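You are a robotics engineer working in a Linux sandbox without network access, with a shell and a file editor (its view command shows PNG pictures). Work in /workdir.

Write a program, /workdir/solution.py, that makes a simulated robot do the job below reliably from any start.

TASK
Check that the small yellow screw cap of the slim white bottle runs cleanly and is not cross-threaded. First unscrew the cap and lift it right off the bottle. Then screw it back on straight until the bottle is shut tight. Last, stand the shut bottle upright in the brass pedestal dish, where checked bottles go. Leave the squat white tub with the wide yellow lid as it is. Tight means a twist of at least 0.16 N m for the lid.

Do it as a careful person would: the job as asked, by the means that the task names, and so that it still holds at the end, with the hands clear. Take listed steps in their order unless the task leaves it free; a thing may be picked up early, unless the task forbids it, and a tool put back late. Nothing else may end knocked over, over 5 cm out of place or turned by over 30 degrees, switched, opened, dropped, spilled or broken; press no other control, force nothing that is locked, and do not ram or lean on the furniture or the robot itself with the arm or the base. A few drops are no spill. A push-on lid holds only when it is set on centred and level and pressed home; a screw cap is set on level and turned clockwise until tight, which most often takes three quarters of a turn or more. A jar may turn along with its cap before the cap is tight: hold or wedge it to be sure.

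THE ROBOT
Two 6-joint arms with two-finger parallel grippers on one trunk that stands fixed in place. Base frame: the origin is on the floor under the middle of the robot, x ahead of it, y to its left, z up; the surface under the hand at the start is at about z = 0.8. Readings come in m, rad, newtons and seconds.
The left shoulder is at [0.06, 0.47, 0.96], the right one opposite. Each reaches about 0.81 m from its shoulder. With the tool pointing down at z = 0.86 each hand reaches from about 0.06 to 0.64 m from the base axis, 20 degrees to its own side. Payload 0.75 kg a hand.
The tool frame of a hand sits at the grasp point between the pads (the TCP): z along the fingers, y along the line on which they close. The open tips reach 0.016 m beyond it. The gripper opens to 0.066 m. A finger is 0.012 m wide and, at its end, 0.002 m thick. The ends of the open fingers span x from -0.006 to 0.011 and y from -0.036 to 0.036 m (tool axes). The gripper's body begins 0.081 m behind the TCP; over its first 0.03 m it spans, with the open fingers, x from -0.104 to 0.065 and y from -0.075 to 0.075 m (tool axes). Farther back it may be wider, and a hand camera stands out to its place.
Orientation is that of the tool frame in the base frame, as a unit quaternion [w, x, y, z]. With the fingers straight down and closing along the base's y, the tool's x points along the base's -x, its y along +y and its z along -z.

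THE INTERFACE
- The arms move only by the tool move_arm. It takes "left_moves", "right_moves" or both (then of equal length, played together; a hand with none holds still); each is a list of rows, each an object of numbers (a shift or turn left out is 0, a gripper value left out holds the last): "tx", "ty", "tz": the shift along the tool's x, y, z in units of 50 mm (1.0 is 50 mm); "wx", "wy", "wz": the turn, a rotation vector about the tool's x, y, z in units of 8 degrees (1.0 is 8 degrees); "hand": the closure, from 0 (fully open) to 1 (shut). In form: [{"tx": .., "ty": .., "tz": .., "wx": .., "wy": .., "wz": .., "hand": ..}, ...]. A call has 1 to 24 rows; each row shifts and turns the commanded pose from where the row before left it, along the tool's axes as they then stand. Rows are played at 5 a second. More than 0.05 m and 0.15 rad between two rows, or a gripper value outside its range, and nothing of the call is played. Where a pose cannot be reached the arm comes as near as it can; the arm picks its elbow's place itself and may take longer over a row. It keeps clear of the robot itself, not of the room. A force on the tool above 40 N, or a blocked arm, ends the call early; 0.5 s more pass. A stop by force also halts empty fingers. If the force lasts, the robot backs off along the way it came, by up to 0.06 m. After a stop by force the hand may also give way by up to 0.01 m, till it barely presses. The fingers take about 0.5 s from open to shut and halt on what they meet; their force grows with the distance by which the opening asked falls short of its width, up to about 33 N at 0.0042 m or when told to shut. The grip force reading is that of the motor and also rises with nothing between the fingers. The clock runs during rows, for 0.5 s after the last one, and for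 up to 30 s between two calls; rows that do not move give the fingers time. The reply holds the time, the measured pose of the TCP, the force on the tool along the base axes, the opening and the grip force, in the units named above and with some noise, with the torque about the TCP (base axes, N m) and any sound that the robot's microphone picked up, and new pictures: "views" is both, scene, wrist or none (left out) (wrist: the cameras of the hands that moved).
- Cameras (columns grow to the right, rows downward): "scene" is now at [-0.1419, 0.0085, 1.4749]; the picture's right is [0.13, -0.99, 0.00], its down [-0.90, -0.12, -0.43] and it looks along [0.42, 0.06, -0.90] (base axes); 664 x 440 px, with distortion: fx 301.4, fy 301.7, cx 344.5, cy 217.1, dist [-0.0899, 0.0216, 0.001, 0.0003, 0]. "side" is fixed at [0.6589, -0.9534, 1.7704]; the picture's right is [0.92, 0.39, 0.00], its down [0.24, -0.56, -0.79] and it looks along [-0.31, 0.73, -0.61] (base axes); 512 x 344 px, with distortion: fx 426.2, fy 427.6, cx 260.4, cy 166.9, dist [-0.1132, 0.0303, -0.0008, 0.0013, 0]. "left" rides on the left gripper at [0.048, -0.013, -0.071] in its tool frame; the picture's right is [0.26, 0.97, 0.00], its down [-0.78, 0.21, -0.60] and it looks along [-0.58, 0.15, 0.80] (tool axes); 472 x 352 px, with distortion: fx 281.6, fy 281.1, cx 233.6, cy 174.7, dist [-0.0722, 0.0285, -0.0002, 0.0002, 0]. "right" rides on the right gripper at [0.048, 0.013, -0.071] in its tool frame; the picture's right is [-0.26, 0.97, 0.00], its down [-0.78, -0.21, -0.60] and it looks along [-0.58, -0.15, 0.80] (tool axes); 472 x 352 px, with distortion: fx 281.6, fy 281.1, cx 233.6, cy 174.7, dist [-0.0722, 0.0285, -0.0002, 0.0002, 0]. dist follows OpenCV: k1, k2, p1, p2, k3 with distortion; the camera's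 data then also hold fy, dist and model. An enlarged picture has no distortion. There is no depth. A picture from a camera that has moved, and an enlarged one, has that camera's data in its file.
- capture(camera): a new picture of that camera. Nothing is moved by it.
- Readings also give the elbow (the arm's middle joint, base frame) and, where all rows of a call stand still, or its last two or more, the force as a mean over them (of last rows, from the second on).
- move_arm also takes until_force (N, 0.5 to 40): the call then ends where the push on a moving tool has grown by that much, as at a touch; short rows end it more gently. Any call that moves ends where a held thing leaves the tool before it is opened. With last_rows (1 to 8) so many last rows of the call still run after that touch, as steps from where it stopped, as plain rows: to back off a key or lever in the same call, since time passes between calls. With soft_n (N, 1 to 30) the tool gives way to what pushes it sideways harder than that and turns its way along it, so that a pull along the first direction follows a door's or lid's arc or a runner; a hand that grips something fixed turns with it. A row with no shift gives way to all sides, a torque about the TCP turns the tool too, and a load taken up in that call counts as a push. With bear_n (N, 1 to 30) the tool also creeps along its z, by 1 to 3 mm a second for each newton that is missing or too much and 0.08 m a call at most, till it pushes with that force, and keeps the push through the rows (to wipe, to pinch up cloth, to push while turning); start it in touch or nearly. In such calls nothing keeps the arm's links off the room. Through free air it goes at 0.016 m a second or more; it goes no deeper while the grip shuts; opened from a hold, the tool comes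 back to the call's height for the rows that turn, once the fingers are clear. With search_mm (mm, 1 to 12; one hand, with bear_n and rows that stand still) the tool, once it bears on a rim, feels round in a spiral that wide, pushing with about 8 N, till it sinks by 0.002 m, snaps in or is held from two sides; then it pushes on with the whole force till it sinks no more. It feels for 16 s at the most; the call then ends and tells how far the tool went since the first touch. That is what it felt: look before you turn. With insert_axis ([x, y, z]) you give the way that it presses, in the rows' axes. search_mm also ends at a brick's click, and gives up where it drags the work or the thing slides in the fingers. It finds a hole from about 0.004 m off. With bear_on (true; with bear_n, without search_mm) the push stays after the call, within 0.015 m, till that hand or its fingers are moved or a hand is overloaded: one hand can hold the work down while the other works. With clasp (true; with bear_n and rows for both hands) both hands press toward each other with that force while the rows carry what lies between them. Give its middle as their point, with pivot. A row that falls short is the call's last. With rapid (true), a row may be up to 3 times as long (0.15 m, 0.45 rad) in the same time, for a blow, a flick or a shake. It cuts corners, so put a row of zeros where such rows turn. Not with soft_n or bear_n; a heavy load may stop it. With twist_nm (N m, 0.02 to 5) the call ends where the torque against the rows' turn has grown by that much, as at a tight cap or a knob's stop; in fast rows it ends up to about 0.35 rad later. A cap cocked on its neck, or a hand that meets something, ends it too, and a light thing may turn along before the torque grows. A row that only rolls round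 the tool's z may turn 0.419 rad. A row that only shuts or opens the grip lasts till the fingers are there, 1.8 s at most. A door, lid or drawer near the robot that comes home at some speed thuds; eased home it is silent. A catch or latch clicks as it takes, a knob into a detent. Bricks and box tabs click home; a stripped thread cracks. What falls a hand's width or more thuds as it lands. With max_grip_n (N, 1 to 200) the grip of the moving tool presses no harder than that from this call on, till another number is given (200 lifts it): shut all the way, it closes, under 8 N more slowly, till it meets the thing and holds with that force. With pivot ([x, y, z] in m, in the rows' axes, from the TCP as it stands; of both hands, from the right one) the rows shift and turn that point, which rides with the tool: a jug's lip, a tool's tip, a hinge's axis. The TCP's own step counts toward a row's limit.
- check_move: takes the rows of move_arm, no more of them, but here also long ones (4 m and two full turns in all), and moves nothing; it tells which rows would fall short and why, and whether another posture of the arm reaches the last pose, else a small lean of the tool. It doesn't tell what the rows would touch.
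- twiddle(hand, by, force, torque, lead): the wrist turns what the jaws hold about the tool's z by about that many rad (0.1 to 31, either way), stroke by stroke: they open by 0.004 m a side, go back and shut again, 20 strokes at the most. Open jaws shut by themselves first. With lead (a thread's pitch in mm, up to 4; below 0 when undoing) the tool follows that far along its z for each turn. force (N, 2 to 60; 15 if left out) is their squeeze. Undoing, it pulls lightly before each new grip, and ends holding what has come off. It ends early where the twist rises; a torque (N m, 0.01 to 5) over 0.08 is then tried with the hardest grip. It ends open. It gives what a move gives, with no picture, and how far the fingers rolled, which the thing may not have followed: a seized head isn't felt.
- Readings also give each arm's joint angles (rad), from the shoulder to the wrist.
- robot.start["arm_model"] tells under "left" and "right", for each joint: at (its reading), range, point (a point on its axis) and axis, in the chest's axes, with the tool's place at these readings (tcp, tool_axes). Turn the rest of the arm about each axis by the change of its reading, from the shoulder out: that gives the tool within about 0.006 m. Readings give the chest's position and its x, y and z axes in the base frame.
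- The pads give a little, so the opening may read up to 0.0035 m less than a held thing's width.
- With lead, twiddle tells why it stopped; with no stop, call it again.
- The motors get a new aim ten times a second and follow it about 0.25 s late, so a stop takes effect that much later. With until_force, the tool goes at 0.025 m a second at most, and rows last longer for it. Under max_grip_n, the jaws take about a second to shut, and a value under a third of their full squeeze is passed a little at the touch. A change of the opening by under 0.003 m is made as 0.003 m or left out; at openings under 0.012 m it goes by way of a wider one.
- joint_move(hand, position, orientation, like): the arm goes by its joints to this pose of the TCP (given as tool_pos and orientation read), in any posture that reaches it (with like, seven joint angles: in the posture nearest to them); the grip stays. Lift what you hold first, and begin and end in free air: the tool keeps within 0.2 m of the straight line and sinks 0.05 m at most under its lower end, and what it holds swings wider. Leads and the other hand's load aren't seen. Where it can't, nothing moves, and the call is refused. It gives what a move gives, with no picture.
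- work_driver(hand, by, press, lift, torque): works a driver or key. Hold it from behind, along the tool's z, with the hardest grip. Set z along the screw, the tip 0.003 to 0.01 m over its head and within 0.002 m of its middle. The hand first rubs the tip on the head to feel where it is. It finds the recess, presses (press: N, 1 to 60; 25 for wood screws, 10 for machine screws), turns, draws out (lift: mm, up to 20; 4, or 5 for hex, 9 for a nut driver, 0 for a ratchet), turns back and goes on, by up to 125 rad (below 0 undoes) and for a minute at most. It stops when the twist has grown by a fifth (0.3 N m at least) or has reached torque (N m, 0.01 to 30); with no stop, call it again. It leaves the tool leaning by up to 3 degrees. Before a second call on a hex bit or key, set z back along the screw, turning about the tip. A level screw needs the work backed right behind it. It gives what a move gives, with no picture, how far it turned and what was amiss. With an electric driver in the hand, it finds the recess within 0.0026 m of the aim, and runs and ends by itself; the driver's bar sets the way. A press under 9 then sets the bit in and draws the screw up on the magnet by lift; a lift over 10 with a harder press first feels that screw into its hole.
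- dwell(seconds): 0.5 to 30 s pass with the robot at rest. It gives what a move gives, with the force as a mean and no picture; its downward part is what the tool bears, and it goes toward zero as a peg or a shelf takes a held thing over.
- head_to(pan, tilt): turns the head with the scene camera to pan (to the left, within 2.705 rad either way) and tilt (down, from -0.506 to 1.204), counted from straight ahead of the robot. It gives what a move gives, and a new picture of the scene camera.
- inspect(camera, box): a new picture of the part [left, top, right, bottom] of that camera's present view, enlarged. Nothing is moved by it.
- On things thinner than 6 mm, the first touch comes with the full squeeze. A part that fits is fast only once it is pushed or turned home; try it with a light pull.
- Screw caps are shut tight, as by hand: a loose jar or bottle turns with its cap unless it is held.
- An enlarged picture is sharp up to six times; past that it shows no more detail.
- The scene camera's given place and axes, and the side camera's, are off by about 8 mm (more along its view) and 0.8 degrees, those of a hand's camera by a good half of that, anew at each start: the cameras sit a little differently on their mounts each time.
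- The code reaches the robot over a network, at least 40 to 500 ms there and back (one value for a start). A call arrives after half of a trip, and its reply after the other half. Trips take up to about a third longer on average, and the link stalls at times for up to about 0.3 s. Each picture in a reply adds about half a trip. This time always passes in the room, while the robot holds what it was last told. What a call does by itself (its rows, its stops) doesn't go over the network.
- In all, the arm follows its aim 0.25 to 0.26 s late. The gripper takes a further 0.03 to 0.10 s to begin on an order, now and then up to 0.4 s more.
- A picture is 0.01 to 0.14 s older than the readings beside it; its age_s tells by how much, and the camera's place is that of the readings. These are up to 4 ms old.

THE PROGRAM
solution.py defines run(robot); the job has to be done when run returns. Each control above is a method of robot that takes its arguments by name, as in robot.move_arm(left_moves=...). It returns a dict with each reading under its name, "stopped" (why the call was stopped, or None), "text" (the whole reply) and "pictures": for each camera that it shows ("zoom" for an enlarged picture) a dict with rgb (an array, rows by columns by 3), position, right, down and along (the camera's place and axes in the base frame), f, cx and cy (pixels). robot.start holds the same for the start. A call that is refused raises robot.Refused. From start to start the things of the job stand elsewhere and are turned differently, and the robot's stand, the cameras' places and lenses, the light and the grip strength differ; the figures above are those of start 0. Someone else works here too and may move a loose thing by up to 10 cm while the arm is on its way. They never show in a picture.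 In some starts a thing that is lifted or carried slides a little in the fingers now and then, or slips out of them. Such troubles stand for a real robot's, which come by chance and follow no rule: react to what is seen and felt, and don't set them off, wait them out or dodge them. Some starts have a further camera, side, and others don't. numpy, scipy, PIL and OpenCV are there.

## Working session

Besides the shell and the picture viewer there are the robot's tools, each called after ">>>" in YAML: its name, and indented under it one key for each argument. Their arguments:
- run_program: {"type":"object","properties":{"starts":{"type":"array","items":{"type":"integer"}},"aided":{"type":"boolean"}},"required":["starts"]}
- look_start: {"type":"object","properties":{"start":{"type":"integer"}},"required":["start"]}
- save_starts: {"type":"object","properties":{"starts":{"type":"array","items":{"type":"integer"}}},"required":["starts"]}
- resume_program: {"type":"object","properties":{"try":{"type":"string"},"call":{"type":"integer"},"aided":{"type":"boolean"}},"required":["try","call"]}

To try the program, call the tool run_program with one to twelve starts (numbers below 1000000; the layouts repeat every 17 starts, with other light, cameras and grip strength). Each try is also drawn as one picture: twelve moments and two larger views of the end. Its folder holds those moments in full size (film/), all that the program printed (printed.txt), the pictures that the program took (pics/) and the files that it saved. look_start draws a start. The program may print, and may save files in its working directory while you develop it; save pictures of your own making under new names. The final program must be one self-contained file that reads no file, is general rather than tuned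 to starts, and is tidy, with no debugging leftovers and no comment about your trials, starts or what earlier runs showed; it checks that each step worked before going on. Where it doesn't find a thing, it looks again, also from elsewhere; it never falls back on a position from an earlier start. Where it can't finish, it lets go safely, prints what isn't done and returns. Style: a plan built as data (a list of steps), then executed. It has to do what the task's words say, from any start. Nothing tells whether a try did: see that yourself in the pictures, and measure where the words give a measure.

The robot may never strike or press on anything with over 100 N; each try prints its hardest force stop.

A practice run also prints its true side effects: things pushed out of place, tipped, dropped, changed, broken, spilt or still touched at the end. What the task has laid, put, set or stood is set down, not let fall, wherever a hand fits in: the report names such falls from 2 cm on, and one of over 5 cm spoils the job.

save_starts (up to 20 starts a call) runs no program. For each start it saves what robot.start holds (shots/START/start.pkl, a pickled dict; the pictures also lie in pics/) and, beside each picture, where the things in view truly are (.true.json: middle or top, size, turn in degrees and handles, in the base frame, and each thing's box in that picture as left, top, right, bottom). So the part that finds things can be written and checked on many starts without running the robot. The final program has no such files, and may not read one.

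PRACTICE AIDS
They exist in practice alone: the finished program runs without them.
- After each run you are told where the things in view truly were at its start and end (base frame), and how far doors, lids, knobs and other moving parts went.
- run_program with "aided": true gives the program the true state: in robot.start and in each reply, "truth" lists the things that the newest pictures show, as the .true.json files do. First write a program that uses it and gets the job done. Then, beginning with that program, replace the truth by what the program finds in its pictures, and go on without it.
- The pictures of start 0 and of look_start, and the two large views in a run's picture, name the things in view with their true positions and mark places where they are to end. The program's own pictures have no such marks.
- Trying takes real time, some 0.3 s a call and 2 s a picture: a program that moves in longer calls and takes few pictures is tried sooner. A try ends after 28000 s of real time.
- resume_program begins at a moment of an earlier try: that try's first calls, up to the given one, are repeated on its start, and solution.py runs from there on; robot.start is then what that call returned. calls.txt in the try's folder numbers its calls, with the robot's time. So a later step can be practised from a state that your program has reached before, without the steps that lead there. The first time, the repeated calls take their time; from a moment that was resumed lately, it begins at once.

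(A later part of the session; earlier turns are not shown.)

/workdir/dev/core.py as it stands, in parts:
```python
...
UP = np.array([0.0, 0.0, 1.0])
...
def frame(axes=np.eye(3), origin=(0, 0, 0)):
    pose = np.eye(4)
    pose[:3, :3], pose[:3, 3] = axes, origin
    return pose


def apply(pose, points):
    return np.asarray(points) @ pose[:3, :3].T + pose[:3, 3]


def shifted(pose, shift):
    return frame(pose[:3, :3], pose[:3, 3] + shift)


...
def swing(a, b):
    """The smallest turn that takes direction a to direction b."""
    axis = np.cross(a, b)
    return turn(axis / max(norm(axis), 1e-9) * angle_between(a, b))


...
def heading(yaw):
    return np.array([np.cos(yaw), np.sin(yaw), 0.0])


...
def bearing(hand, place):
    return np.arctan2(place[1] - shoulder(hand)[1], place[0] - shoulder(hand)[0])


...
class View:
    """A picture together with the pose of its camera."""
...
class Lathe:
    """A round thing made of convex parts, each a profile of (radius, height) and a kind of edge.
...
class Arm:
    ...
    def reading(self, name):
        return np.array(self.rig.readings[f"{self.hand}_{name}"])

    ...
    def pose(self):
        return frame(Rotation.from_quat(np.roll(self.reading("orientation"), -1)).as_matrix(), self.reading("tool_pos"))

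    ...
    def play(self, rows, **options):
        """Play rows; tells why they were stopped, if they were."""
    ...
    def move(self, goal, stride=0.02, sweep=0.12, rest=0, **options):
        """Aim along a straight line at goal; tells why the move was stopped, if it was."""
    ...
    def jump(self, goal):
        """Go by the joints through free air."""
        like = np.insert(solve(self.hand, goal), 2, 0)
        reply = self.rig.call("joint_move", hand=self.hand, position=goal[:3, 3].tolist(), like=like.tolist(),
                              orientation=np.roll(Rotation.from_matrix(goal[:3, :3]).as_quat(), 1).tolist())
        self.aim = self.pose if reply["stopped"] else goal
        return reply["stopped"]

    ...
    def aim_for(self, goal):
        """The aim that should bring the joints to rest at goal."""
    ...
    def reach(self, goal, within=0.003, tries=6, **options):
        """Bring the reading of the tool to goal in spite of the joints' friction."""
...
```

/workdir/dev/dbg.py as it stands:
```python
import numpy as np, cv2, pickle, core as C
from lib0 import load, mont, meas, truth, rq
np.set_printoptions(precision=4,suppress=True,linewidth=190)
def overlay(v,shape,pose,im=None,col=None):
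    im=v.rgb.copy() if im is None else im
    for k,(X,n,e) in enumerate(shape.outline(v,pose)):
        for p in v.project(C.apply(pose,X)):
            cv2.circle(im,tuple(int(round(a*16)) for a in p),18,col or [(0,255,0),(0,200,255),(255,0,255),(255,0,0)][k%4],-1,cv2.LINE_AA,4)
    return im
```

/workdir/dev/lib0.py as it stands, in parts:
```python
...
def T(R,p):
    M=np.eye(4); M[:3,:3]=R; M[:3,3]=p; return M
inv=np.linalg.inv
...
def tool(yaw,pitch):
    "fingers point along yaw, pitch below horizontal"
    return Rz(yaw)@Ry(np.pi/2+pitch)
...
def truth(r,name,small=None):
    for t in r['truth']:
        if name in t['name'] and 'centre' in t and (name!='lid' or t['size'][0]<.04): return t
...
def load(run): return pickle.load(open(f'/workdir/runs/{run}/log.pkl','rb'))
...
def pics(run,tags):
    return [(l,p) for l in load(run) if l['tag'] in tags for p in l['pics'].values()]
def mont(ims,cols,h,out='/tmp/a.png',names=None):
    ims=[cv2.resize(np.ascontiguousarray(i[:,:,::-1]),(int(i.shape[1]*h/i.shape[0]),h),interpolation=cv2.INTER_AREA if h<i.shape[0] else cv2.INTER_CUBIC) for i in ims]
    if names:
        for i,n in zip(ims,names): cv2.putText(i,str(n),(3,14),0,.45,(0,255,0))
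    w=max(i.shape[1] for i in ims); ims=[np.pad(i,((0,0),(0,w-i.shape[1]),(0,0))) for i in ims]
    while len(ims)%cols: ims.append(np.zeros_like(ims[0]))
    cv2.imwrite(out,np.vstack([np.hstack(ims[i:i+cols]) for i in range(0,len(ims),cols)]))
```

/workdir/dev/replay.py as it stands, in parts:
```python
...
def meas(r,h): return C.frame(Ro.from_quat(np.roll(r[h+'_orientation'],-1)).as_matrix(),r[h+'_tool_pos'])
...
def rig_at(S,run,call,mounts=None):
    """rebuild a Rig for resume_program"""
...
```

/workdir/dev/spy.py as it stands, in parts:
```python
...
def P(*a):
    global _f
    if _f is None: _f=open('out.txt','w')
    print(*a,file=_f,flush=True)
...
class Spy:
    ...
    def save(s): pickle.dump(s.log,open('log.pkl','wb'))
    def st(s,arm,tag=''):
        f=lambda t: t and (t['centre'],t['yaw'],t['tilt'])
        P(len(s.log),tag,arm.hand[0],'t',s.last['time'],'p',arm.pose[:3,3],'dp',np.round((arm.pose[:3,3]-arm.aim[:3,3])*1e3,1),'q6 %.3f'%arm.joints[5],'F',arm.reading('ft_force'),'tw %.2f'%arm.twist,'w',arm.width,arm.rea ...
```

```bash
cd /workdir/runs/010_start0; cut -c1-230 out.txt
```

```text
2 above l t 116.5 p [0.2843 0.1736 0.9689] dp [-0.7  2.1  2.8] q6 2.669 F [ 1.4 -0.9  5.6] tw 0.08 w 0.026 33.2 B ([0.286, 0.173, 0.867], 174.0, 0) C ([0.286, 0.173, 0.96], 75.0, 1)
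4 above l t 119.4 p [0.2846 0.1734 0.9561] dp [-2.   4.2 -2.2] q6 2.661 F [-6.4  9.4 -1.4] tw 0.03 w 0.026 33.0 B ([0.286, 0.173, 0.867], 174.0, 0) C ([0.287, 0.173, 0.947], 74.0, 2)
5 relaxed l t 120.2 p [0.2846 0.1733 0.9561] dp [-1.3  1.6 -2.9] q6 2.661 F [-1.6  2.5 -0.6] tw -0.02 w 0.026 33.2 B ([0.286, 0.173, 0.867], 174.0, 0) C ([0.287, 0.173, 0.947], 74.0, 2)
6 down l t 121.5 p [0.2847 0.1732 0.956 ] dp [-1.2  1.5 -1. ] q6 2.661 F [-0.1  0.   3.9] tw -0.01 w 0.026 33.1 B ([0.286, 0.173, 0.867], 174.0, 0) C ([0.287, 0.173, 0.947], 74.0, 2)
7 down l t 122.7 p [0.2851 0.1729 0.9558] dp [-0.7  1.3  0.8] q6 2.661 F [ 1.4 -1.1  4.7] tw -0.00 w 0.026 33.4 B ([0.286, 0.173, 0.867], 174.0, 0) C ([0.287, 0.173, 0.947], 74.0, 1)
8 down l t 124.0 p [0.2856 0.1722 0.9553] dp [-0.2  0.6  2.3] q6 2.660 F [ 1.4 -1.3  6.1] tw -0.01 w 0.026 33.2 B ([0.286, 0.173, 0.867], 174.0, 0) C ([0.288, 0.172, 0.947], 74.0, 1)
9 down l t 125.2 p [0.2859 0.1719 0.9541] dp [0.2 0.3 3.1] q6 2.660 F [ 1.2 -1.   6. ] tw -0.01 w 0.026 33.1 B ([0.286, 0.173, 0.867], 174.0, 0) C ([0.288, 0.172, 0.945], 74.0, 1)
10 down l t 126.4 p [0.2855 0.1721 0.9516] dp [-0.1  0.6  2.6] q6 2.661 F [0.4 0.  5.7] tw 0.00 w 0.026 32.4 B ([0.286, 0.173, 0.867], 174.0, 0) C ([0.287, 0.172, 0.943], 74.0, 1)
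11 down l t 127.7 p [0.2853 0.1723 0.9506] dp [-0.3  0.8  3.6] q6 2.661 F [ 0.6 -0.8  9.1] tw 0.02 w 0.026 33.2 B ([0.286, 0.173, 0.866], 174.0, 0) C ([0.287, 0.172, 0.942], 74.0, 1)
12 down l t 128.9 p [0.2855 0.172  0.9504] dp [-0.   0.5  5.4] q6 2.661 F [ 2.9 -4.3 14.8] tw 0.05 w 0.026 33.4 B ([0.286, 0.173, 0.866], 174.0, 0) C ([0.287, 0.172, 0.942], 74.0, 1)
13 down l t 130.1 p [0.2858 0.1714 0.9503] dp [ 0.3 -0.   7.3] q6 2.662 F [ 2.9 -3.4 17.9] tw 0.02 w 0.026 32.7 B ([0.286, 0.173, 0.866], 174.0, 0) C ([0.288, 0.171, 0.942], 74.0, 1)
14 down l t 131.4 p [0.286  0.1711 0.9503] dp [ 0.6 -0.3  9.3] q6 2.661 F [ 4.2 -4.7 20.1] tw 0.05 w 0.026 33.0 B ([0.286, 0.172, 0.866], 174.0, 0) C ([0.288, 0.171, 0.942], 74.0, 1)
15 do l t 132.6 p [0.2849 0.1689 0.9504] dp [-0.5 -2.5  9.5] q6 2.367 F [-0.4 -2.5 16.6] tw -0.05 w 0.026 33.5 B ([0.286, 0.173, 0.866], 174.0, 0) C ([0.286, 0.169, 0.942], 57.0, 1)
16 do l t 133.8 p [0.2836 0.1679 0.9504] dp [-1.8 -3.5  9.7] q6 2.078 F [-0.7 -3.3 16.1] tw -0.10 w 0.026 32.9 B ([0.286, 0.173, 0.866], 174.0, 0) C ([0.285, 0.168, 0.942], 40.0, 1)
17 do l t 135.1 p [0.283  0.1674 0.9505] dp [-2.4 -4.  10. ] q6 1.782 F [-2.5 -2.3 17.1] tw -0.09 w 0.026 32.8 B ([0.286, 0.172, 0.867], 174.0, 0) C ([0.284, 0.167, 0.942], 23.0, 1)
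18 do l t 136.3 p [0.282  0.167  0.9502] dp [-3.4 -4.4  9.9] q6 1.475 F [-3.5 -3.5 17.7] tw -0.11 w 0.026 33.0 B ([0.287, 0.172, 0.867], 174.0, 1) C ([0.283, 0.167, 0.942], 6.0, 2)
19 do l t 137.5 p [0.2818 0.1673 0.9501] dp [-3.6 -4.1  9.9] q6 1.179 F [-4.5 -1.  18.2] tw -0.11 w 0.026 33.3 B ([0.288, 0.172, 0.867], 174.0, 1) C ([0.283, 0.167, 0.942], -11.0, 2)
20 do l t 138.8 p [0.2815 0.1674 0.9503] dp [-3.9 -4.  10.3] q6 0.877 F [-2.5 -4.2 23.6] tw -0.16 w 0.026 32.9 B ([0.289, 0.172, 0.867], 173.0, 2) C ([0.282, 0.168, 0.942], -28.0, 3)
21 do l t 139.6 p [0.2816 0.1677 0.9503] dp [-3.8 -3.7 10.5] q6 0.824 F [-1.8 -2.2 23.2] tw -0.17 w 0.026 33.0 B ([0.289, 0.172, 0.867], 173.0, 2) C ([0.282, 0.168, 0.942], -30.0, 3)
22 do l t 140.4 p [0.2818 0.168  0.9501] dp [-3.6 -3.4 10.4] q6 0.772 F [-5.1  0.4 21.8] tw -0.15 w 0.026 33.0 B ([0.29, 0.171, 0.867], 173.0, 2) C ([0.282, 0.168, 0.942], -33.0, 3)
23 do l t 141.3 p [0.2821 0.1684 0.9499] dp [-3.3 -3.  10.4] q6 0.730 F [-0.8 -2.8 23.8] tw -0.18 w 0.026 33.0 B ([0.29, 0.171, 0.867], 173.0, 2) C ([0.283, 0.169, 0.942], -36.0, 3)
24 do l t 142.1 p [0.2824 0.1689 0.9499] dp [-3.  -2.5 10.6] q6 0.674 F [-0.8 -3.6 24.7] tw -0.08 w 0.026 33.3 B ([0.29, 0.171, 0.867], 173.0, 2) C ([0.283, 0.169, 0.942], -39.0, 3)
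25 do l t 143.3 p [0.2828 0.1705 0.9499] dp [-2.6 -0.9 10.7] q6 0.379 F [-1.7 -0.9 24.7] tw -0.16 w 0.026 33.1 B ([0.291, 0.171, 0.867], 173.0, 3) C ([0.284, 0.171, 0.942], -56.0, 4)
26 do l t 144.2 p [0.2833 0.1709 0.9498] dp [-2.  -0.4 10.8] q6 0.318 F [-4.1  1.1 24. ] tw -0.02 w 0.026 32.6 B ([0.291, 0.171, 0.867], 173.0, 3) C ([0.284, 0.172, 0.942], -59.0, 4)
27 do l t 145.4 p [0.2849 0.1723 0.9498] dp [-0.4  1.  11. ] q6 0.026 F [-6.1  8.5 18.9] tw -0.10 w 0.0261 32.8 B ([0.292, 0.17, 0.867], 173.0, 3) C ([0.286, 0.173, 0.942], -75.0, 5)
28 do l t 146.7 p [0.2864 0.1734 0.9499] dp [ 1.1  2.1 11.3] q6 -0.276 F [-4.6 10.  15.6] tw -0.06 w 0.0261 32.7 B ([0.291, 0.171, 0.867], 173.0, 2) C ([0.288, 0.174, 0.942], -93.0, 5)
29 do l t 147.9 p [0.2869 0.1729 0.9495] dp [ 1.6  1.6 11. ] q6 -0.579 F [-4.7  8.5 17.2] tw 0.01 w 0.0261 32.8 B ([0.29, 0.171, 0.867], 174.0, 1) C ([0.289, 0.174, 0.941], -110.0, 5)
30 do l t 149.1 p [0.2859 0.1713 0.9408] dp [ 0.6 -0.   2.5] q6 -0.883 F [ 1.9 -2.9  5.7] tw -0.03 w 0.0261 33.0 B ([0.288, 0.172, 0.867], 174.0, 0) C ([0.288, 0.172, 0.932], -127.0, 4)
31 do l t 150.4 p [0.285  0.1716 0.9387] dp [-0.3  0.3  0.6] q6 -1.179 F [-2.7  4.3  0.9] tw -0.05 w 0.026 33.0 B ([0.287, 0.172, 0.867], 174.0, 0) C ([0.287, 0.173, 0.93], -144.0, 0)
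32 do l t 151.6 p [0.2852 0.1716 0.9385] dp [-0.1  0.3  0.5] q6 -1.479 F [-3.9  5.4  1.7] tw -0.06 w 0.0259 32.4 B ([0.287, 0.172, 0.867], 174.0, 0) C ([0.287, 0.173, 0.93], -162.0, 0)
     >> 36 move_arm ['left hand out of reach, approached as far as the arm can: row 15 (row 15: joint 6 at its end (1 is at the shoulder); short by 0.001 m and 0.122 rad)']
38 regrip l t 165.4 p [0.2863 0.1716 0.9393] dp [-1.5  1.6 -3.1] q6 2.221 F [-9.  10.8  0. ] tw -0.08 w 0.026 32.5 B ([0.287, 0.172, 0.867], 174.0, 1) C ([0.288, 0.172, 0.93], 151.0, 1)
39 do l t 166.9 p [0.2867 0.1714 0.9391] dp [-1.1  1.4 -3.1] q6 1.918 F [-6.8  6.7 -0.4] tw -0.03 w 0.026 32.6 B ([0.288, 0.172, 0.867], 174.0, 1) C ([0.289, 0.172, 0.93], 133.0, 1)
40 do l t 168.2 p [0.2868 0.1714 0.939 ] dp [-1.   1.4 -3. ] q6 1.619 F [-5.1  4.3  1.3] tw -0.06 w 0.026 32.7 B ([0.288, 0.172, 0.867], 174.0, 1) C ([0.289, 0.172, 0.929], 116.0, 1)
41 do l t 169.4 p [0.2869 0.1712 0.9388] dp [-0.9  1.2 -3.1] q6 1.323 F [-5.4  6.1 -0.4] tw -0.06 w 0.026 33.1 B ([0.288, 0.172, 0.867], 174.0, 1) C ([0.289, 0.172, 0.929], 99.0, 1)
42 do l t 170.8 p [0.2871 0.1712 0.9386] dp [-0.7  1.2 -3.1] q6 1.019 F [-6.4  5.5  0.6] tw -0.04 w 0.026 33.2 B ([0.288, 0.172, 0.867], 174.0, 1) C ([0.289, 0.172, 0.929], 82.0, 1)
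43 do l t 172.1 p [0.2873 0.1711 0.9384] dp [-0.5  1.1 -3.1] q6 0.714 F [-2.   0.1  3. ] tw -0.05 w 0.026 32.9 B ([0.288, 0.172, 0.867], 174.0, 1) C ([0.289, 0.172, 0.929], 64.0, 1)
44 do l t 173.3 p [0.2874 0.1713 0.9381] dp [-0.4  1.3 -3.2] q6 0.422 F [-0.6  1.2  2.9] tw -0.08 w 0.026 33.3 B ([0.288, 0.172, 0.867], 174.0, 1) C ([0.289, 0.171, 0.929], 48.0, 1)
45 do l t 174.6 p [0.2874 0.1712 0.9379] dp [-0.4  1.2 -3.3] q6 0.115 F [-4.7  3.7  2.3] tw -0.04 w 0.026 32.5 B ([0.288, 0.172, 0.867], 174.0, 1) C ([0.289, 0.171, 0.928], 30.0, 1)
46 do l t 175.8 p [0.2874 0.1712 0.9377] dp [-0.4  1.2 -3.3] q6 -0.182 F [-4.9  4.7  0.8] tw -0.03 w 0.026 33.3 B ([0.288, 0.172, 0.867], 174.0, 1) C ([0.289, 0.171, 0.928], 13.0, 1)
47 do l t 177.1 p [0.2876 0.1711 0.9375] dp [-0.2  1.1 -3.3] q6 -0.483 F [-4.2  5.5  1.2] tw -0.02 w 0.026 33.4 B ([0.288, 0.172, 0.867], 174.0, 1) C ([0.289, 0.171, 0.928], -4.0, 1)
48 do l t 178.3 p [0.2875 0.1711 0.9373] dp [-0.3  1.1 -3.4] q6 -0.773 F [-5.3  6.1  0. ] tw -0.12 w 0.026 33.6 B ([0.288, 0.172, 0.867], 174.0, 1) C ([0.289, 0.171, 0.928], -21.0, 1)
49 do l t 179.7 p [0.2877 0.1711 0.9371] dp [-0.1  1.1 -3.4] q6 -1.066 F [-2.9  1.5  1.9] tw -0.36 w 0.026 33.3 B ([0.288, 0.172, 0.867], 174.0, 1) C ([0.289, 0.171, 0.928], -37.0, 1)
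50 do l t 180.5 p [0.2877 0.1711 0.937 ] dp [-0.1  1.2 -3.3] q6 -1.111 F [-4.4  3.5  2.9] tw -0.43 w 0.026 32.7 B ([0.288, 0.172, 0.867], 174.0, 1) C ([0.289, 0.171, 0.928], -39.0, 1)
```

```bash
cd /workdir/dev; cat > ../solution.py <<'EOF'
import sys; sys.path.insert(0,'/workdir/dev')
from core import *
from spy import *
from replay import rig_at, meas
def run(robot):
    S=Spy(robot); rig,log=rig_at(S,'009_start0',95); top,side=rig.arms
    try:
        at=meas(log[66]['last'],'left'); ax=-at[:3,2]; rim=shifted(at,.0017*ax)
        top.reach(shifted(rim,.025*ax),within=.001,tries=1)
        rad=heading(bearing('left',at[:3,3])); tan=np.cross(UP,rad)
        for o in [(0,0),(.7,0),(-.7,0),(0,.7),(0,-.7),(1.4,0),(-1.4,0),(0,1.4),(0,-1.4),(0,0)]:
            g=shifted(rim,(o[0]*rad+o[1]*tan)/1e3)
            top.move(top.aim_for(shifted(g,.016*ax)),rest=1)
            top.move(shifted(g,.009*ax-.002*UP),rest=2); out=[]
            for h in (.006,.003,.001,-.0035):
                w=shifted(g,h*ax)
                top.move(w@np.linalg.inv(top.pose)@top.aim,rest=3)
                d=top.pose[:3,3]-rim[:3,3]; z=d@ax; d=d-z*ax
                out.append(np.round(np.array([d@rad,d@tan,z])*1e3,1))
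            P(o,*out,S.T['bottle']['centre'],S.T['lid']['centre'],top.reading('ft_force')[2])
    finally: S.save()
EOF
```

```text
(no output)
```

>>> resume_program:
  try: "009_start0"
  call: 95
  aided: true

```text
start 0: the program ran to its end; ended at 199 s after 61 calls; force stops 0; side effects: nail remover is still touched; nail remover/cap is still touched; picture: runs/011_start0/film.png
truly, at the start (base frame, m): micellar water bottle middle [0.286, 0.172, 0.866], turned 171.0 degrees; pedestal dish top [0.262, 0.376, 0.856], turned 107.0 degrees; pedestal dish middle [0.262, 0.376, 0.838], turned 107.0 degrees; lid middle [0.286, 0.172, 0.927], turned 171.0 degrees; neck scarf middle [0.661, -0.451, 0.805], its own corners [[0.482, -0.262, 0.809], [0.478, -0.609, 0.805], [0.82, -0.625, 0.812], [0.825, -0.279, 0.805]], 100% lying open; fourth bench drawer middle [0.408, -0.568, 0.673], slid to 0.0 (shut 0.0, open 0.34); right yoke tassel cord middle [0.624, 0.511, 0.805]; lid middle [0.33, -0.12, 0.848], turned -90.0 degrees; polish dauber middle [0.52, -0.13, 0.837], turned -90.0 degrees; body butter jar middle [0.33, -0.12, 0.825], turned -90.0 degrees; lint roller middle [0.52, -0.78, 0.826], turned -90.0 degrees; right neck tassel cord middle [0.696, 0.535, 0.805]
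truly, at the end (base frame, m): micellar water bottle middle [0.286, 0.173, 0.867], turned 174.0 degrees; pedestal dish top [0.262, 0.376, 0.856], turned 107.0 degrees; lid middle [0.286, 0.173, 0.94], turned 75.0 degrees; pedestal dish middle [0.262, 0.376, 0.838], turned 107.0 degrees; lid middle [0.33, -0.12, 0.848], turned -90.0 degrees; body butter jar middle [0.33, -0.12, 0.825], turned -90.0 degrees; polish lid middle [0.53, -0.04, 0.815], turned -90.0 degrees; polish tin middle [0.53, -0.04, 0.808], turned -90.0 degrees; polish dauber middle [0.52, -0.13, 0.837], turned -90.0 degrees; shoe brush middle [0.625, -0.1, 0.82], turned -85.0 degrees
truly, parts that move: fourth bench drawer slides from 0 (shut) to 340 (open) mm: 0 at the start, 0 to 0 on the way, 0 at the end
```

```bash
cd /workdir/runs/; cut -c1-230 $(ls -d 0* | tail -1)/out.txt
```

```text
(0, 0) [0.4 0.3 5.7] [-0.6  0.5  1.3] [-0.4 -0.2  1. ] [ 0.4  0.  -2.8] [0.286, 0.173, 0.867] [0.286, 0.173, 0.939] 2.3
(0.7, 0) [ 0.8 -0.2  5.9] [0.7 1.  3.6] [0.3 0.5 0.6] [ 1.2  0.2 -3.7] [0.286, 0.173, 0.867] [0.287, 0.172, 0.938] 6.4
(-0.7, 0) [-0.8  0.6  6.4] [-0.4  0.   2.3] [-0.7  0.   0.7] [ 0.3  0.4 -0.1] [0.286, 0.172, 0.867] [0.286, 0.173, 0.942] 14.1
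(0, 0.7) [0.1 0.8 5.6] [0.  1.1 1.6] [-0.3  1.1  1.3] [1.1 1.4 0.2] [0.286, 0.172, 0.867] [0.288, 0.173, 0.942] 15.8
(0, -0.7) [ 0.5 -1.1  5.2] [ 0.7 -0.9  3.9] [-0.  -0.6  1. ] [ 0.3 -0.  -3.3] [0.286, 0.173, 0.867] [0.286, 0.173, 0.938] 5.6
(1.4, 0) [1.7 0.5 5.8] [1.7 0.4 2.5] [1.5 0.5 0.8] [ 1.9 -0.  -0.3] [0.286, 0.173, 0.866] [0.287, 0.172, 0.942] 13.4
(-1.4, 0) [-1.4  0.2  6.5] [-1.   0.2  2.4] [-1.9 -0.6  0.6] [-0.8 -0.2 -0.1] [0.286, 0.173, 0.866] [0.285, 0.174, 0.942] 13.2
(0, 1.4) [-0.1  1.4  7.1] [0.7 1.3 4. ] [-0.6  1.4  1.2] [0.4 1.5 0.2] [0.286, 0.172, 0.867] [0.287, 0.174, 0.942] 12.2
(0, -1.4) [ 0.7 -1.3  5.6] [-0.1 -1.5  4.1] [-0.2 -2.   0.1] [ 1.5 -1.6 -0.4] [0.287, 0.172, 0.867] [0.286, 0.171, 0.942] 16.9
(0, 0) [-0.1 -0.4  5.6] [-0.5 -0.4  3.7] [ 0.8 -0.2 -0.2] [ 0.2 -0.1 -2.1] [0.286, 0.173, 0.867] [0.286, 0.173, 0.94] 3.8
```

```bash
cd /workdir/dev; cat > ../solution.py <<'EOF'
import sys; sys.path.insert(0,'/workdir/dev')
from core import *
from spy import *
from replay import rig_at, meas
def run(robot):
    S=Spy(robot); rig,log=rig_at(S,'009_start0',95); top,side=rig.arms
    try:
        at=meas(log[66]['last'],'left'); ax=-at[:3,2]; rim=shifted(at,.0017*ax)
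        top.reach(shifted(rim,.025*ax),within=.001,tries=1)
        rad=heading(bearing('left',at[:3,3])); tan=np.cross(UP,rad)
        def where():
            d=top.pose[:3,3]-rim[:3,3]; z=d@ax; d=d-z*ax
            return np.round(np.array([d@rad,d@tan,z])*1e3,1)
        for o in [(1.5,0),(0,1.5),(-2,0),(0,-2.5),(2,2)]:
            g=shifted(rim,(o[0]*rad+o[1]*tan)/1e3)
            top.jump(shifted(g,.016*ax))
            top.move(shifted(g,.009*ax-.002*UP),rest=2); out=[]
            for h in (.005,.002):
                w=shifted(g,h*ax)
                top.move(w@np.linalg.inv(top.pose)@top.aim,rest=3)
            P(o,where(),S.last['time'])
            s=top.play([{}]*3,bear_n=4,search_mm=3)
            P('  ->',where(),S.last['time'],S.T['bottle'],S.T['lid']['centre'],S.T['lid']['tilt'],top.reading('ft_force')[2],s)
            top.aim=top.pose; top.move(shifted(top.aim,.03*ax),rest=2); S.st(top,'up')
    finally: S.save()
EOF
```

```text
(no output)
```

>>> resume_program:
  try: "009_start0"
  call: 95
  aided: true

```text
start 0: the program ran to its end; ended at 218 s after 31 calls; force stops 0; side effects: nail remover is still touched; nail remover/cap is still touched; picture: runs/012_start0/film.png
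truly, at the start (base frame, m): micellar water bottle middle [0.286, 0.172, 0.866], turned 171.0 degrees; pedestal dish top [0.262, 0.376, 0.856], turned 107.0 degrees; pedestal dish middle [0.262, 0.376, 0.838], turned 107.0 degrees; lid middle [0.286, 0.172, 0.927], turned 171.0 degrees; neck scarf middle [0.661, -0.451, 0.805], its own corners [[0.482, -0.262, 0.809], [0.478, -0.609, 0.805], [0.82, -0.625, 0.812], [0.825, -0.279, 0.805]], 100% lying open; fourth bench drawer middle [0.408, -0.568, 0.673], slid to 0.0 (shut 0.0, open 0.34); right yoke tassel cord middle [0.624, 0.511, 0.805]; lid middle [0.33, -0.12, 0.848], turned -90.0 degrees; polish dauber middle [0.52, -0.13, 0.837], turned -90.0 degrees; body butter jar middle [0.33, -0.12, 0.825], turned -90.0 degrees; lint roller middle [0.52, -0.78, 0.826], turned -90.0 degrees; right neck tassel cord middle [0.696, 0.535, 0.805]
truly, at the end (base frame, m): micellar water bottle middle [0.289, 0.171, 0.867], turned 175.0 degrees; pedestal dish top [0.262, 0.376, 0.856], turned 107.0 degrees; lid middle [0.299, 0.179, 0.957], turned 76.0 degrees; pedestal dish middle [0.262, 0.376, 0.838], turned 107.0 degrees; lid middle [0.33, -0.12, 0.848], turned -90.0 degrees; body butter jar middle [0.33, -0.12, 0.825], turned -90.0 degrees; polish lid middle [0.53, -0.04, 0.815], turned -90.0 degrees; polish tin middle [0.53, -0.04, 0.808], turned -90.0 degrees; polish dauber middle [0.52, -0.13, 0.837], turned -90.0 degrees; shoe brush middle [0.625, -0.1, 0.82], turned -85.0 degrees
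truly, parts that move: fourth bench drawer slides from 0 (shut) to 340 (open) mm: 0 at the start, 0 to 0 on the way, 0 at the end
```

```bash
cd /workdir/runs/; cut -c1-400 $(ls -d 0* | tail -1)/out.txt
```

```text
(1.5, 0) [1.4 0.1 1.4] 120.1
     >> 6 move_arm ['the left tool went since the first touch: [0.0015, 0.0003, 0.0]']
  -> [  2.6   1.8 -11.4] 138.5 {'name': 'micellar water bottle', 'centre': [0.287, 0.172, 0.867], 'size': [0.048, 0.048, 0.133], 'yaw': 174.0, 'tilt': 1, 'foot_top_z': [0.8, 0.934]} [0.288, 0.172, 0.931] 1 15.3 None
7 up l t 140.0 p [0.2866 0.1735 0.9503] dp [ -1.2   0.9 -18.8] q6 2.648 F [-2.1  1.8 -7.9] tw -0.00 w 0.026 33.2 B ([0.286, 0.173, 0.868], 175.0, 1) C ([0.288, 0.174, 0.941], 75.0, 1)
(0, 1.5) [0.4 1.6 0.7] 144.9
     >> 12 move_arm ['the left tool went since the first touch: [-0.0028, 0.0013, -0.0001]']
  -> [ -1.8  -0.8 -11.4] 164.1 {'name': 'micellar water bottle', 'centre': [0.283, 0.174, 0.867], 'size': [0.048, 0.048, 0.133], 'yaw': 175.0, 'tilt': 1, 'foot_top_z': [0.8, 0.933]} [0.284, 0.174, 0.931] 0 9.7 None
13 up l t 165.6 p [0.2819 0.1753 0.9524] dp [ -1.2   0.8 -16.9] q6 2.651 F [-0.9 -0.3 -8.1] tw -0.02 w 0.0259 33.1 B ([0.284, 0.174, 0.869], 175.0, 1) C ([0.284, 0.176, 0.944], 75.0, 1)
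(-2, 0) [-1.5  0.5  1.2] 170.6
     >> 18 move_arm ['the left tool went since the first touch: [0.0008, -0.0022, -0.0117]', 'stopped in row 3 (left hand): it sank and bears again, or is held from two sides; the commanded pose is now the measured one']
  -> [  1.8   0.6 -11.4] 177.6 {'name': 'micellar water bottle', 'centre': [0.287, 0.172, 0.867], 'size': [0.048, 0.048, 0.133], 'yaw': 175.0, 'tilt': 0, 'foot_top_z': [0.8, 0.933]} [0.287, 0.172, 0.931] 0 2.1 stopped in row 3 (left hand): it sank and bears again, or is held from two sides; the commanded pose is now the measured one
19 up l t 179.1 p [0.2854 0.173  0.959 ] dp [ -1.    0.5 -10.2] q6 2.657 F [ 1.  -0.2 -8.9] tw -0.04 w 0.0259 33.2 B ([0.285, 0.173, 0.871], 175.0, 1) C ([0.287, 0.174, 0.95], 76.0, 2)
(0, -2.5) [ 0.9 -2.6  2.5] 184.0
     >> 24 move_arm ['the left tool went since the first touch: [0.0032, 0.0003, -0.0124]', 'stopped in row 3 (left hand): it sank and bears again, or is held from two sides; the commanded pose is now the measured one']
  -> [  3.    0.7 -11.2] 193.1 {'name': 'micellar water bottle', 'centre': [0.287, 0.171, 0.867], 'size': [0.048, 0.048, 0.133], 'yaw': 175.0, 'tilt': 0, 'foot_top_z': [0.8, 0.933]} [0.288, 0.171, 0.931] 0 2.7 stopped in row 3 (left hand): it sank and bears again, or is held from two sides; the commanded pose is now the measured one
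25 up l t 194.6 p [0.2857 0.1723 0.9577] dp [ -1.5   0.7 -11.6] q6 2.654 F [ 0.8 -0.7 -9.4] tw -0.00 w 0.0259 33.1 B ([0.286, 0.173, 0.871], 175.0, 1) C ([0.288, 0.172, 0.949], 76.0, 2)
(2, 2) [2.5 2.1 0.5] 199.5
     >> 30 move_arm ['the left tool went since the first touch: [0.007, 0.002, 0.0001]']
  -> [5.5 9.2 0.5] 217.0 {'name': 'micellar water bottle', 'centre': [0.294, 0.169, 0.867], 'size': [0.048, 0.048, 0.133], 'yaw': 174.0, 'tilt': 1, 'foot_top_z': [0.8, 0.934]} [0.296, 0.174, 0.942] 1 9.8 None
31 up l t 218.4 p [0.2975 0.1788 0.9662] dp [  1.6   3.9 -14.5] q6 2.619 F [-2.6  1.1 -7.6] tw -0.02 w 0.0259 33.2 B ([0.289, 0.171, 0.867], 175.0, 1) C ([0.299, 0.179, 0.957], 76.0, 2)
```

```bash
cd /workdir/dev; python3 - <<'EOF'
from lib0 import *
ims=[]
for s in (0,1,12,15):
    for l,p in pics(f'005_start{s}',['scene_dish']): ims.append(p['rgb'])
for s in (1,12):
    for l,p in pics(f'005_start{s}',['sidezoom_dish','side_dish'])[:7]:
        if 'dist' not in p or not any(p['dist']): ims.append(p['rgb'])
mont(ims[:12],3,340)
print(truth(load('005_start0')[0],'dish') if 0 else json.load(open('/workdir/shots/0/pics/000_scene.true.json')) if os.path.exists('/workdir/shots/0/pics/000_scene.true.json') else os.listdir('/workdir/shots/0/pics'))
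EOF
```

```text
{'time_s': 0.0, 'things': [{'name': 'micellar water bottle', 'centre': [0.286, 0.172, 0.866], 'size': [0.048, 0.048, 0.133], 'yaw': 171.0, 'tilt': 0, 'foot_top_z': [0.8, 0.933], 'box': [289, 145, 313, 180]}, {'name': 'pedestal dish', 'top': [0.262, 0.376, 0.856], 'size': [0.06, 0.06], 'yaw': 107.0}, {'name': 'pedestal dish', 'centre': [0.262, 0.376, 0.838], 'size': [0.12, 0.12, 0.077], 'yaw': 107.0, 'tilt': 0, 'foot_top_z': [0.8, 0.877], 'box': [191, 134, 243, 184]}, {'name': 'lid', 'centre': [0.286, 0.172, 0.927], 'size': [0.028, 0.028, 0.018], 'yaw': 171.0, 'tilt': 0, 'foot_top_z': [0.918, 0.936], 'box': [291, 136, 304, 150]}, {'name': 'neck scarf', 'centre': [0.661, -0.451, 0.805], 'corners': [[0.825, -0.279, 0.805], [0.482, -0.262, 0.809], [0.478, -0.609, 0.805], [0.82, -0.625, 0.812]], 'top_z': 0.812, 'own_corners': [[0.482, -0.262, 0.809], [0.478, -0.609, 0.805], [0.82, -0.625, 0.812], [0.825, -0.279, 0.805]], 'lies_open': 1.0, 'box': [463, 57, 582, 150]}, {'name': 'fourth bench drawer', 'centre': [0.408, -0.568, 0.673], 'handles': [[0.2, -0.567, 0.69]], 'moves': 'slides', 'axis': [-1.0, 0.0, 0.0], 'now': 0.0, 'shut_open': [0.0, 0.34], 'box': [614, 247, 633, 254]}, {'name': 'right yoke tassel cord', 'centre': [0.624, 0.511, 0.805], 'corners': [[0.632, 0.702, 0.805], [0.632, 0.702, 0.805], [0.615, 0.32, 0.804], [0.615, 0.32, 0.804]], 'top_z': 0.806, 'box': [168, 65, 278, 86]}, {'name': 'lid', 'centre': [0.33, -0.12, 0.848], 'size': [0.072, 0.072, 0.01], 'yaw': -90.0, 'tilt': 0, 'foot_top_z': [0.843, 0.853], 'box': [404, 150, 432, 174]}, {'name': 'polish dauber', 'centre': [0.52, -0.13, 0.837], 'size': [0.04, 0.04, 0.074], 'yaw': -90.0, 'tilt': 0, 'foot_top_z': [0.8, 0.874], 'box': [413, 97, 429, 123]}, {'name': 'body butter jar', 'centre': [0.33, -0.12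, 0.825], 'size': [0.064, 0.064, 0.049], 'yaw': -90.0, 'tilt': 0, 'foot_top_z': [0.8, 0.849], 'box': [403, 164, 427, 182]}, {'name': 'lint roller', 'centre': [0.52, -0.78, 0.826], 'size': [0.217, 0.051, 0.051], 'yaw': -90.0, 'tilt': 0, 'foot_top_z': [0.8, 0.851], 'handles': [[0.52, -0.724, 0.826]], 'box': [601, 132, 684, 156]}, {'name': 'right neck tassel cord', 'centre': [0.696, 0.535, 0.805], 'corners': [[0.706, 0.279, 0.804], [0.687, 0.791, 0.805], [0.687, 0.791, 0.805], [0.706, 0.279, 0.804]], 'top_z': 0.806, 'box': [152, 52, 297, 70]}]}
```

View /tmp/a.png

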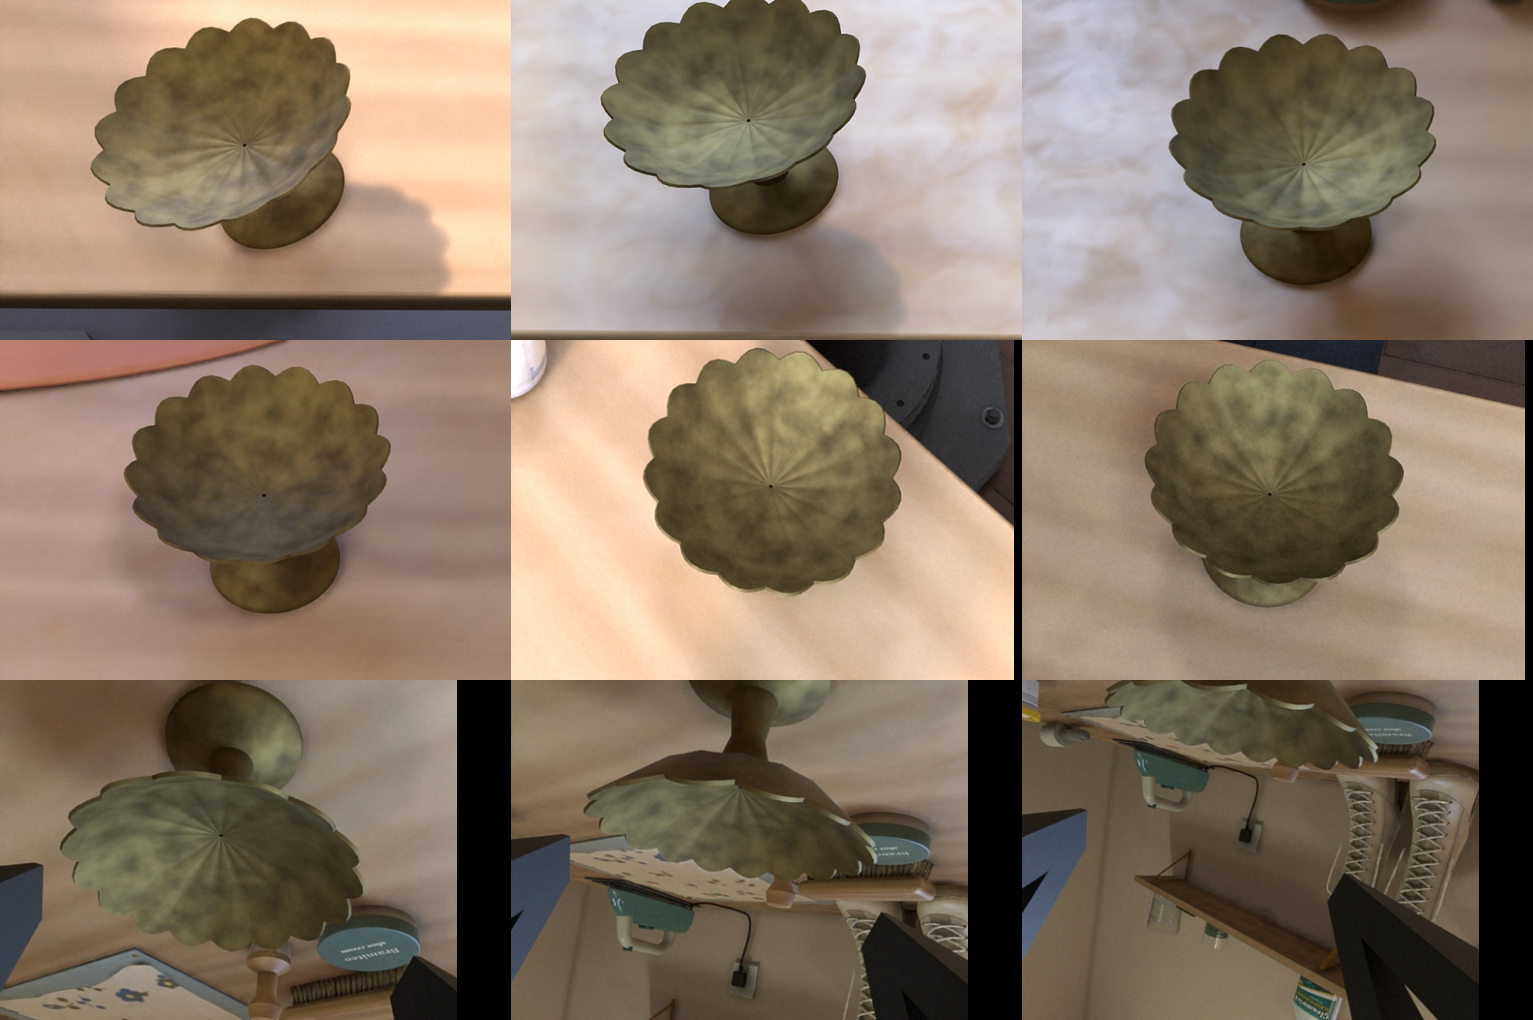

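```bash
cd /workdir/dev; cat > /tmp/f.py <<'EOF'
import sys; sys.path.insert(0,'/workdir/dev')
from replay import *
from dbg import overlay
from lib0 import mont
from spy import Spy
log=load('009_start0')
class S: start=None
rig,_=rig_at(S,'009_start0',95); top=rig.arms[0]
at=meas(log[66]['last'],'left'); ax=-at[:3,2]
rad=C.heading(C.bearing('left',at[:3,3])); tan=np.cross(C.UP,rad)
ims=[]
for r in (.0115,.0118,.0121):
  OPENB=C.Lathe(C.BODY_PART,([(r,.133),(r,.1331)],C.any_edge,C.WHOLE))
  for k in (70,77,84,91):
    l=log[k-1]; tool=meas(l['last'],'left'); v=C.View(l['r']['pictures']['zoom'],tool@top.mount)
    cap0=C.frame(C.swing(C.UP,-tool[:3,2]),tool[:3,3]+tool[:3,2]*.133)
    cp,sh=C.fit(v,C.CAP,cap0,C.apply(cap0,C.CAP.middle),.003,(.02,.02,1e-4))
    B0=C.frame(C.swing(C.UP,ax),at[:3,3]-ax*(.133+.0135))
    bp,sb=C.fit(v,OPENB,B0,C.apply(B0,[0,0,.133]),.003,(.02,.02,1e-4))
    c=C.apply(np.linalg.inv(tool),C.apply(cp,[0,0,.1186])); n=C.apply(bp,[0,0,.133])
    d=n-C.apply(at,c)
    print(r,k,'cap in tool',c*1e3,(tool[:3,:3].T@cp[:3,2])[:2],sh,'| neck',(n*1e3).round(1),bp[:2,2],sb,'| hand offset',np.round(np.array([(d-ax*(d@ax))@rad,(d-ax*(d@ax))@tan,d@ax])*1e3,2))
    if r==.0118: ims.append(overlay(v,OPENB,bp,overlay(v,C.CAP,cp)))
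mont(ims,2,500)
EOF
python3 /tmp/f.py
```

```text
0.0115 70 cap in tool [ 0.6678 -0.0028 14.7857] [0.0072 0.0033] [0.7526] | neck [284.8 169.9 935.4] [ 0.0709 -0.0047] [0.7419 0.3625] | hand offset [ 2.6  -0.64  1.25]
0.0115 77 cap in tool [ 0.655   0.025  14.7871] [ 0.01   -0.0005] [0.7669] | neck [284.4 170.4 935.5] [0.0714 0.0004] [0.7696 0.347 ] | hand offset [ 1.96 -0.58  1.36]
0.0115 84 cap in tool [ 0.6901  0.0105 14.7536] [0.0079 0.0026] [0.7189] | neck [283.2 169.9 936. ] [0.0643 0.002 ] [0.7302 0.3627] | hand offset [ 1.59 -1.84  1.76]
0.0115 91 cap in tool [ 0.4449  0.2046 15.55  ] [-0.0017 -0.0151] [0.7698] | neck [282.8 169.8 935.8] [0.0648 0.004 ] [0.7538 0.3443] | hand offset [ 1.71 -2.17  2.4 ]
0.0118 70 cap in tool [ 0.6678 -0.0028 14.7857] [0.0072 0.0033] [0.7526] | neck [284.8 170.1 935.5] [ 0.0706 -0.0018] [0.7213 0.4288] | hand offset [ 2.37 -0.5   1.34]
0.0118 77 cap in tool [ 0.655   0.025  14.7871] [ 0.01   -0.0005] [0.7669] | neck [284.  170.4 935.7] [0.0616 0.0023] [0.7759 0.45  ] | hand offset [ 1.73 -0.96  1.6 ]
0.0118 84 cap in tool [ 0.6901  0.0105 14.7536] [0.0079 0.0026] [0.7189] | neck [282.7 170.4 935.9] [0.0534 0.0115] [0.8136 0.3235] | hand offset [ 0.87 -1.96  1.66]
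0.0118 91 cap in tool [ 0.4449  0.2046 15.55  ] [-0.0017 -0.0151] [0.7698] | neck [282.4 170.1 935.9] [0.0569 0.0101] [0.8033 0.3366] | hand offset [ 1.3  -2.29  2.5 ]
0.0121 70 cap in tool [ 0.6678 -0.0028 14.7857] [0.0072 0.0033] [0.7526] | neck [284.5 170.5 935.1] [0.0678 0.0024] [0.7377 0.4125] | hand offset [ 1.92 -0.45  1.01]
0.0121 77 cap in tool [ 0.655   0.025  14.7871] [ 0.01   -0.0005] [0.7669] | neck [283.8 170.5 935.6] [0.0585 0.0043] [0.7895 0.5   ] | hand offset [ 1.55 -1.02  1.43]
0.0121 84 cap in tool [ 0.6901  0.0105 14.7536] [0.0079 0.0026] [0.7189] | neck [282.8 170.6 935.9] [0.0559 0.0125] [0.7931 0.3974] | hand offset [ 0.81 -1.79  1.66]
0.0121 91 cap in tool [ 0.4449  0.2046 15.55  ] [-0.0017 -0.0151] [0.7698] | neck [282.3 170.4 935.8] [0.0545 0.0137] [0.8  0.29] | hand offset [ 0.98 -2.25  2.3 ]
```

View /tmp/a.png

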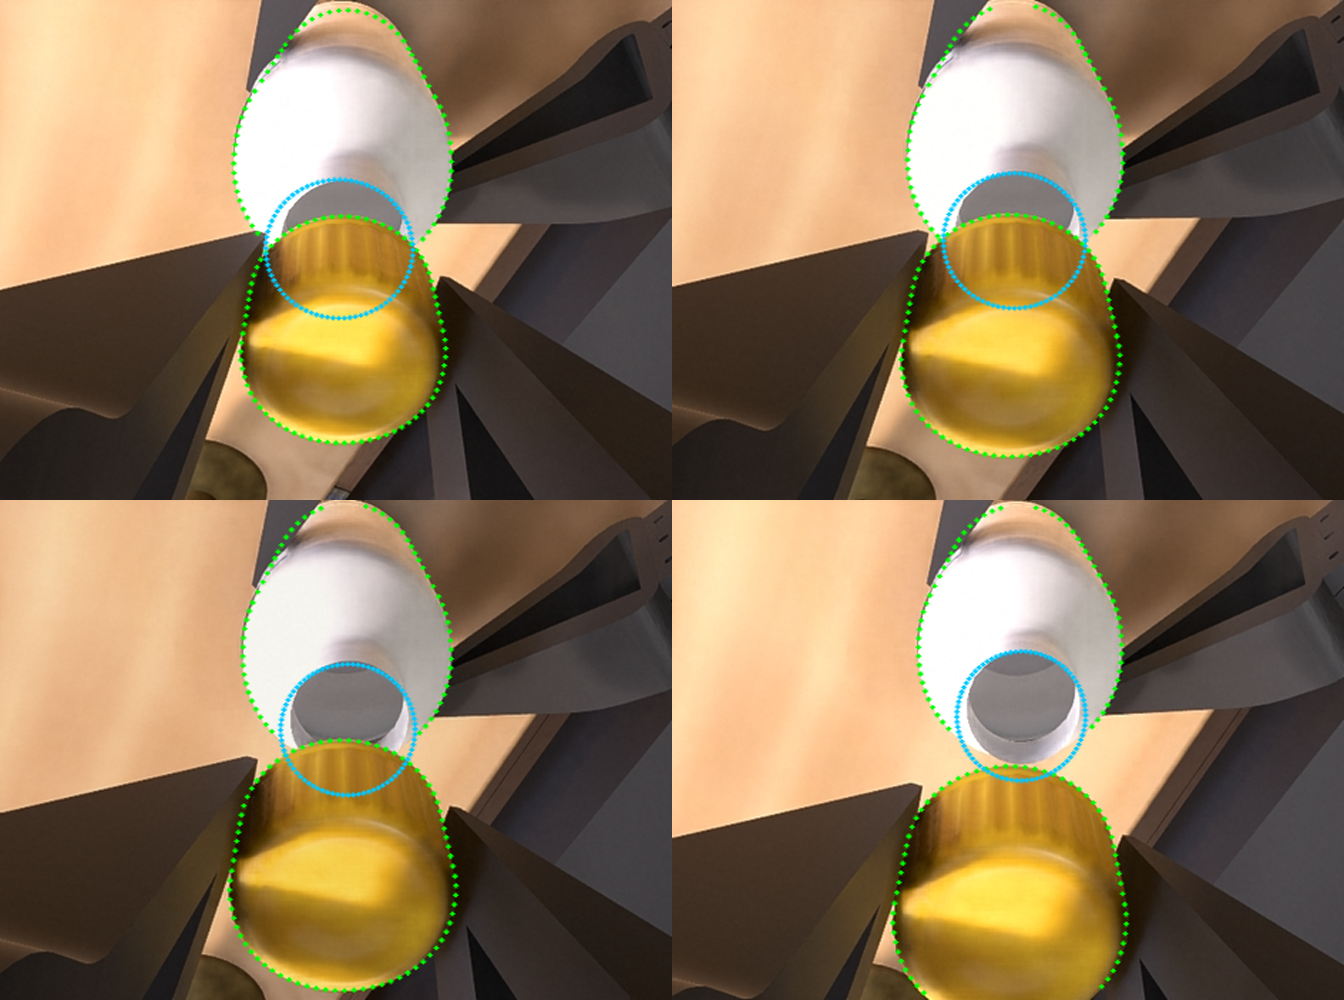

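```bash
cd /workdir/dev; cat > /tmp/g.py <<'EOF'
import sys; sys.path.insert(0,'/workdir/dev')
from replay import *
from lib0 import mont
log=load('009_start0')
g=lambda k: log[k-1]['r']['pictures']['zoom']['rgb']
mont([g(91)[80:210,180:320],g(84)[80:210,180:320],g(94)[150:280,260:400],g(95)[0:130,180:320],g(92)[220:350,100:240],g(71)[220:350,120:260]],3,480)
EOF
python3 /tmp/g.py
```

```text
(no output)
```

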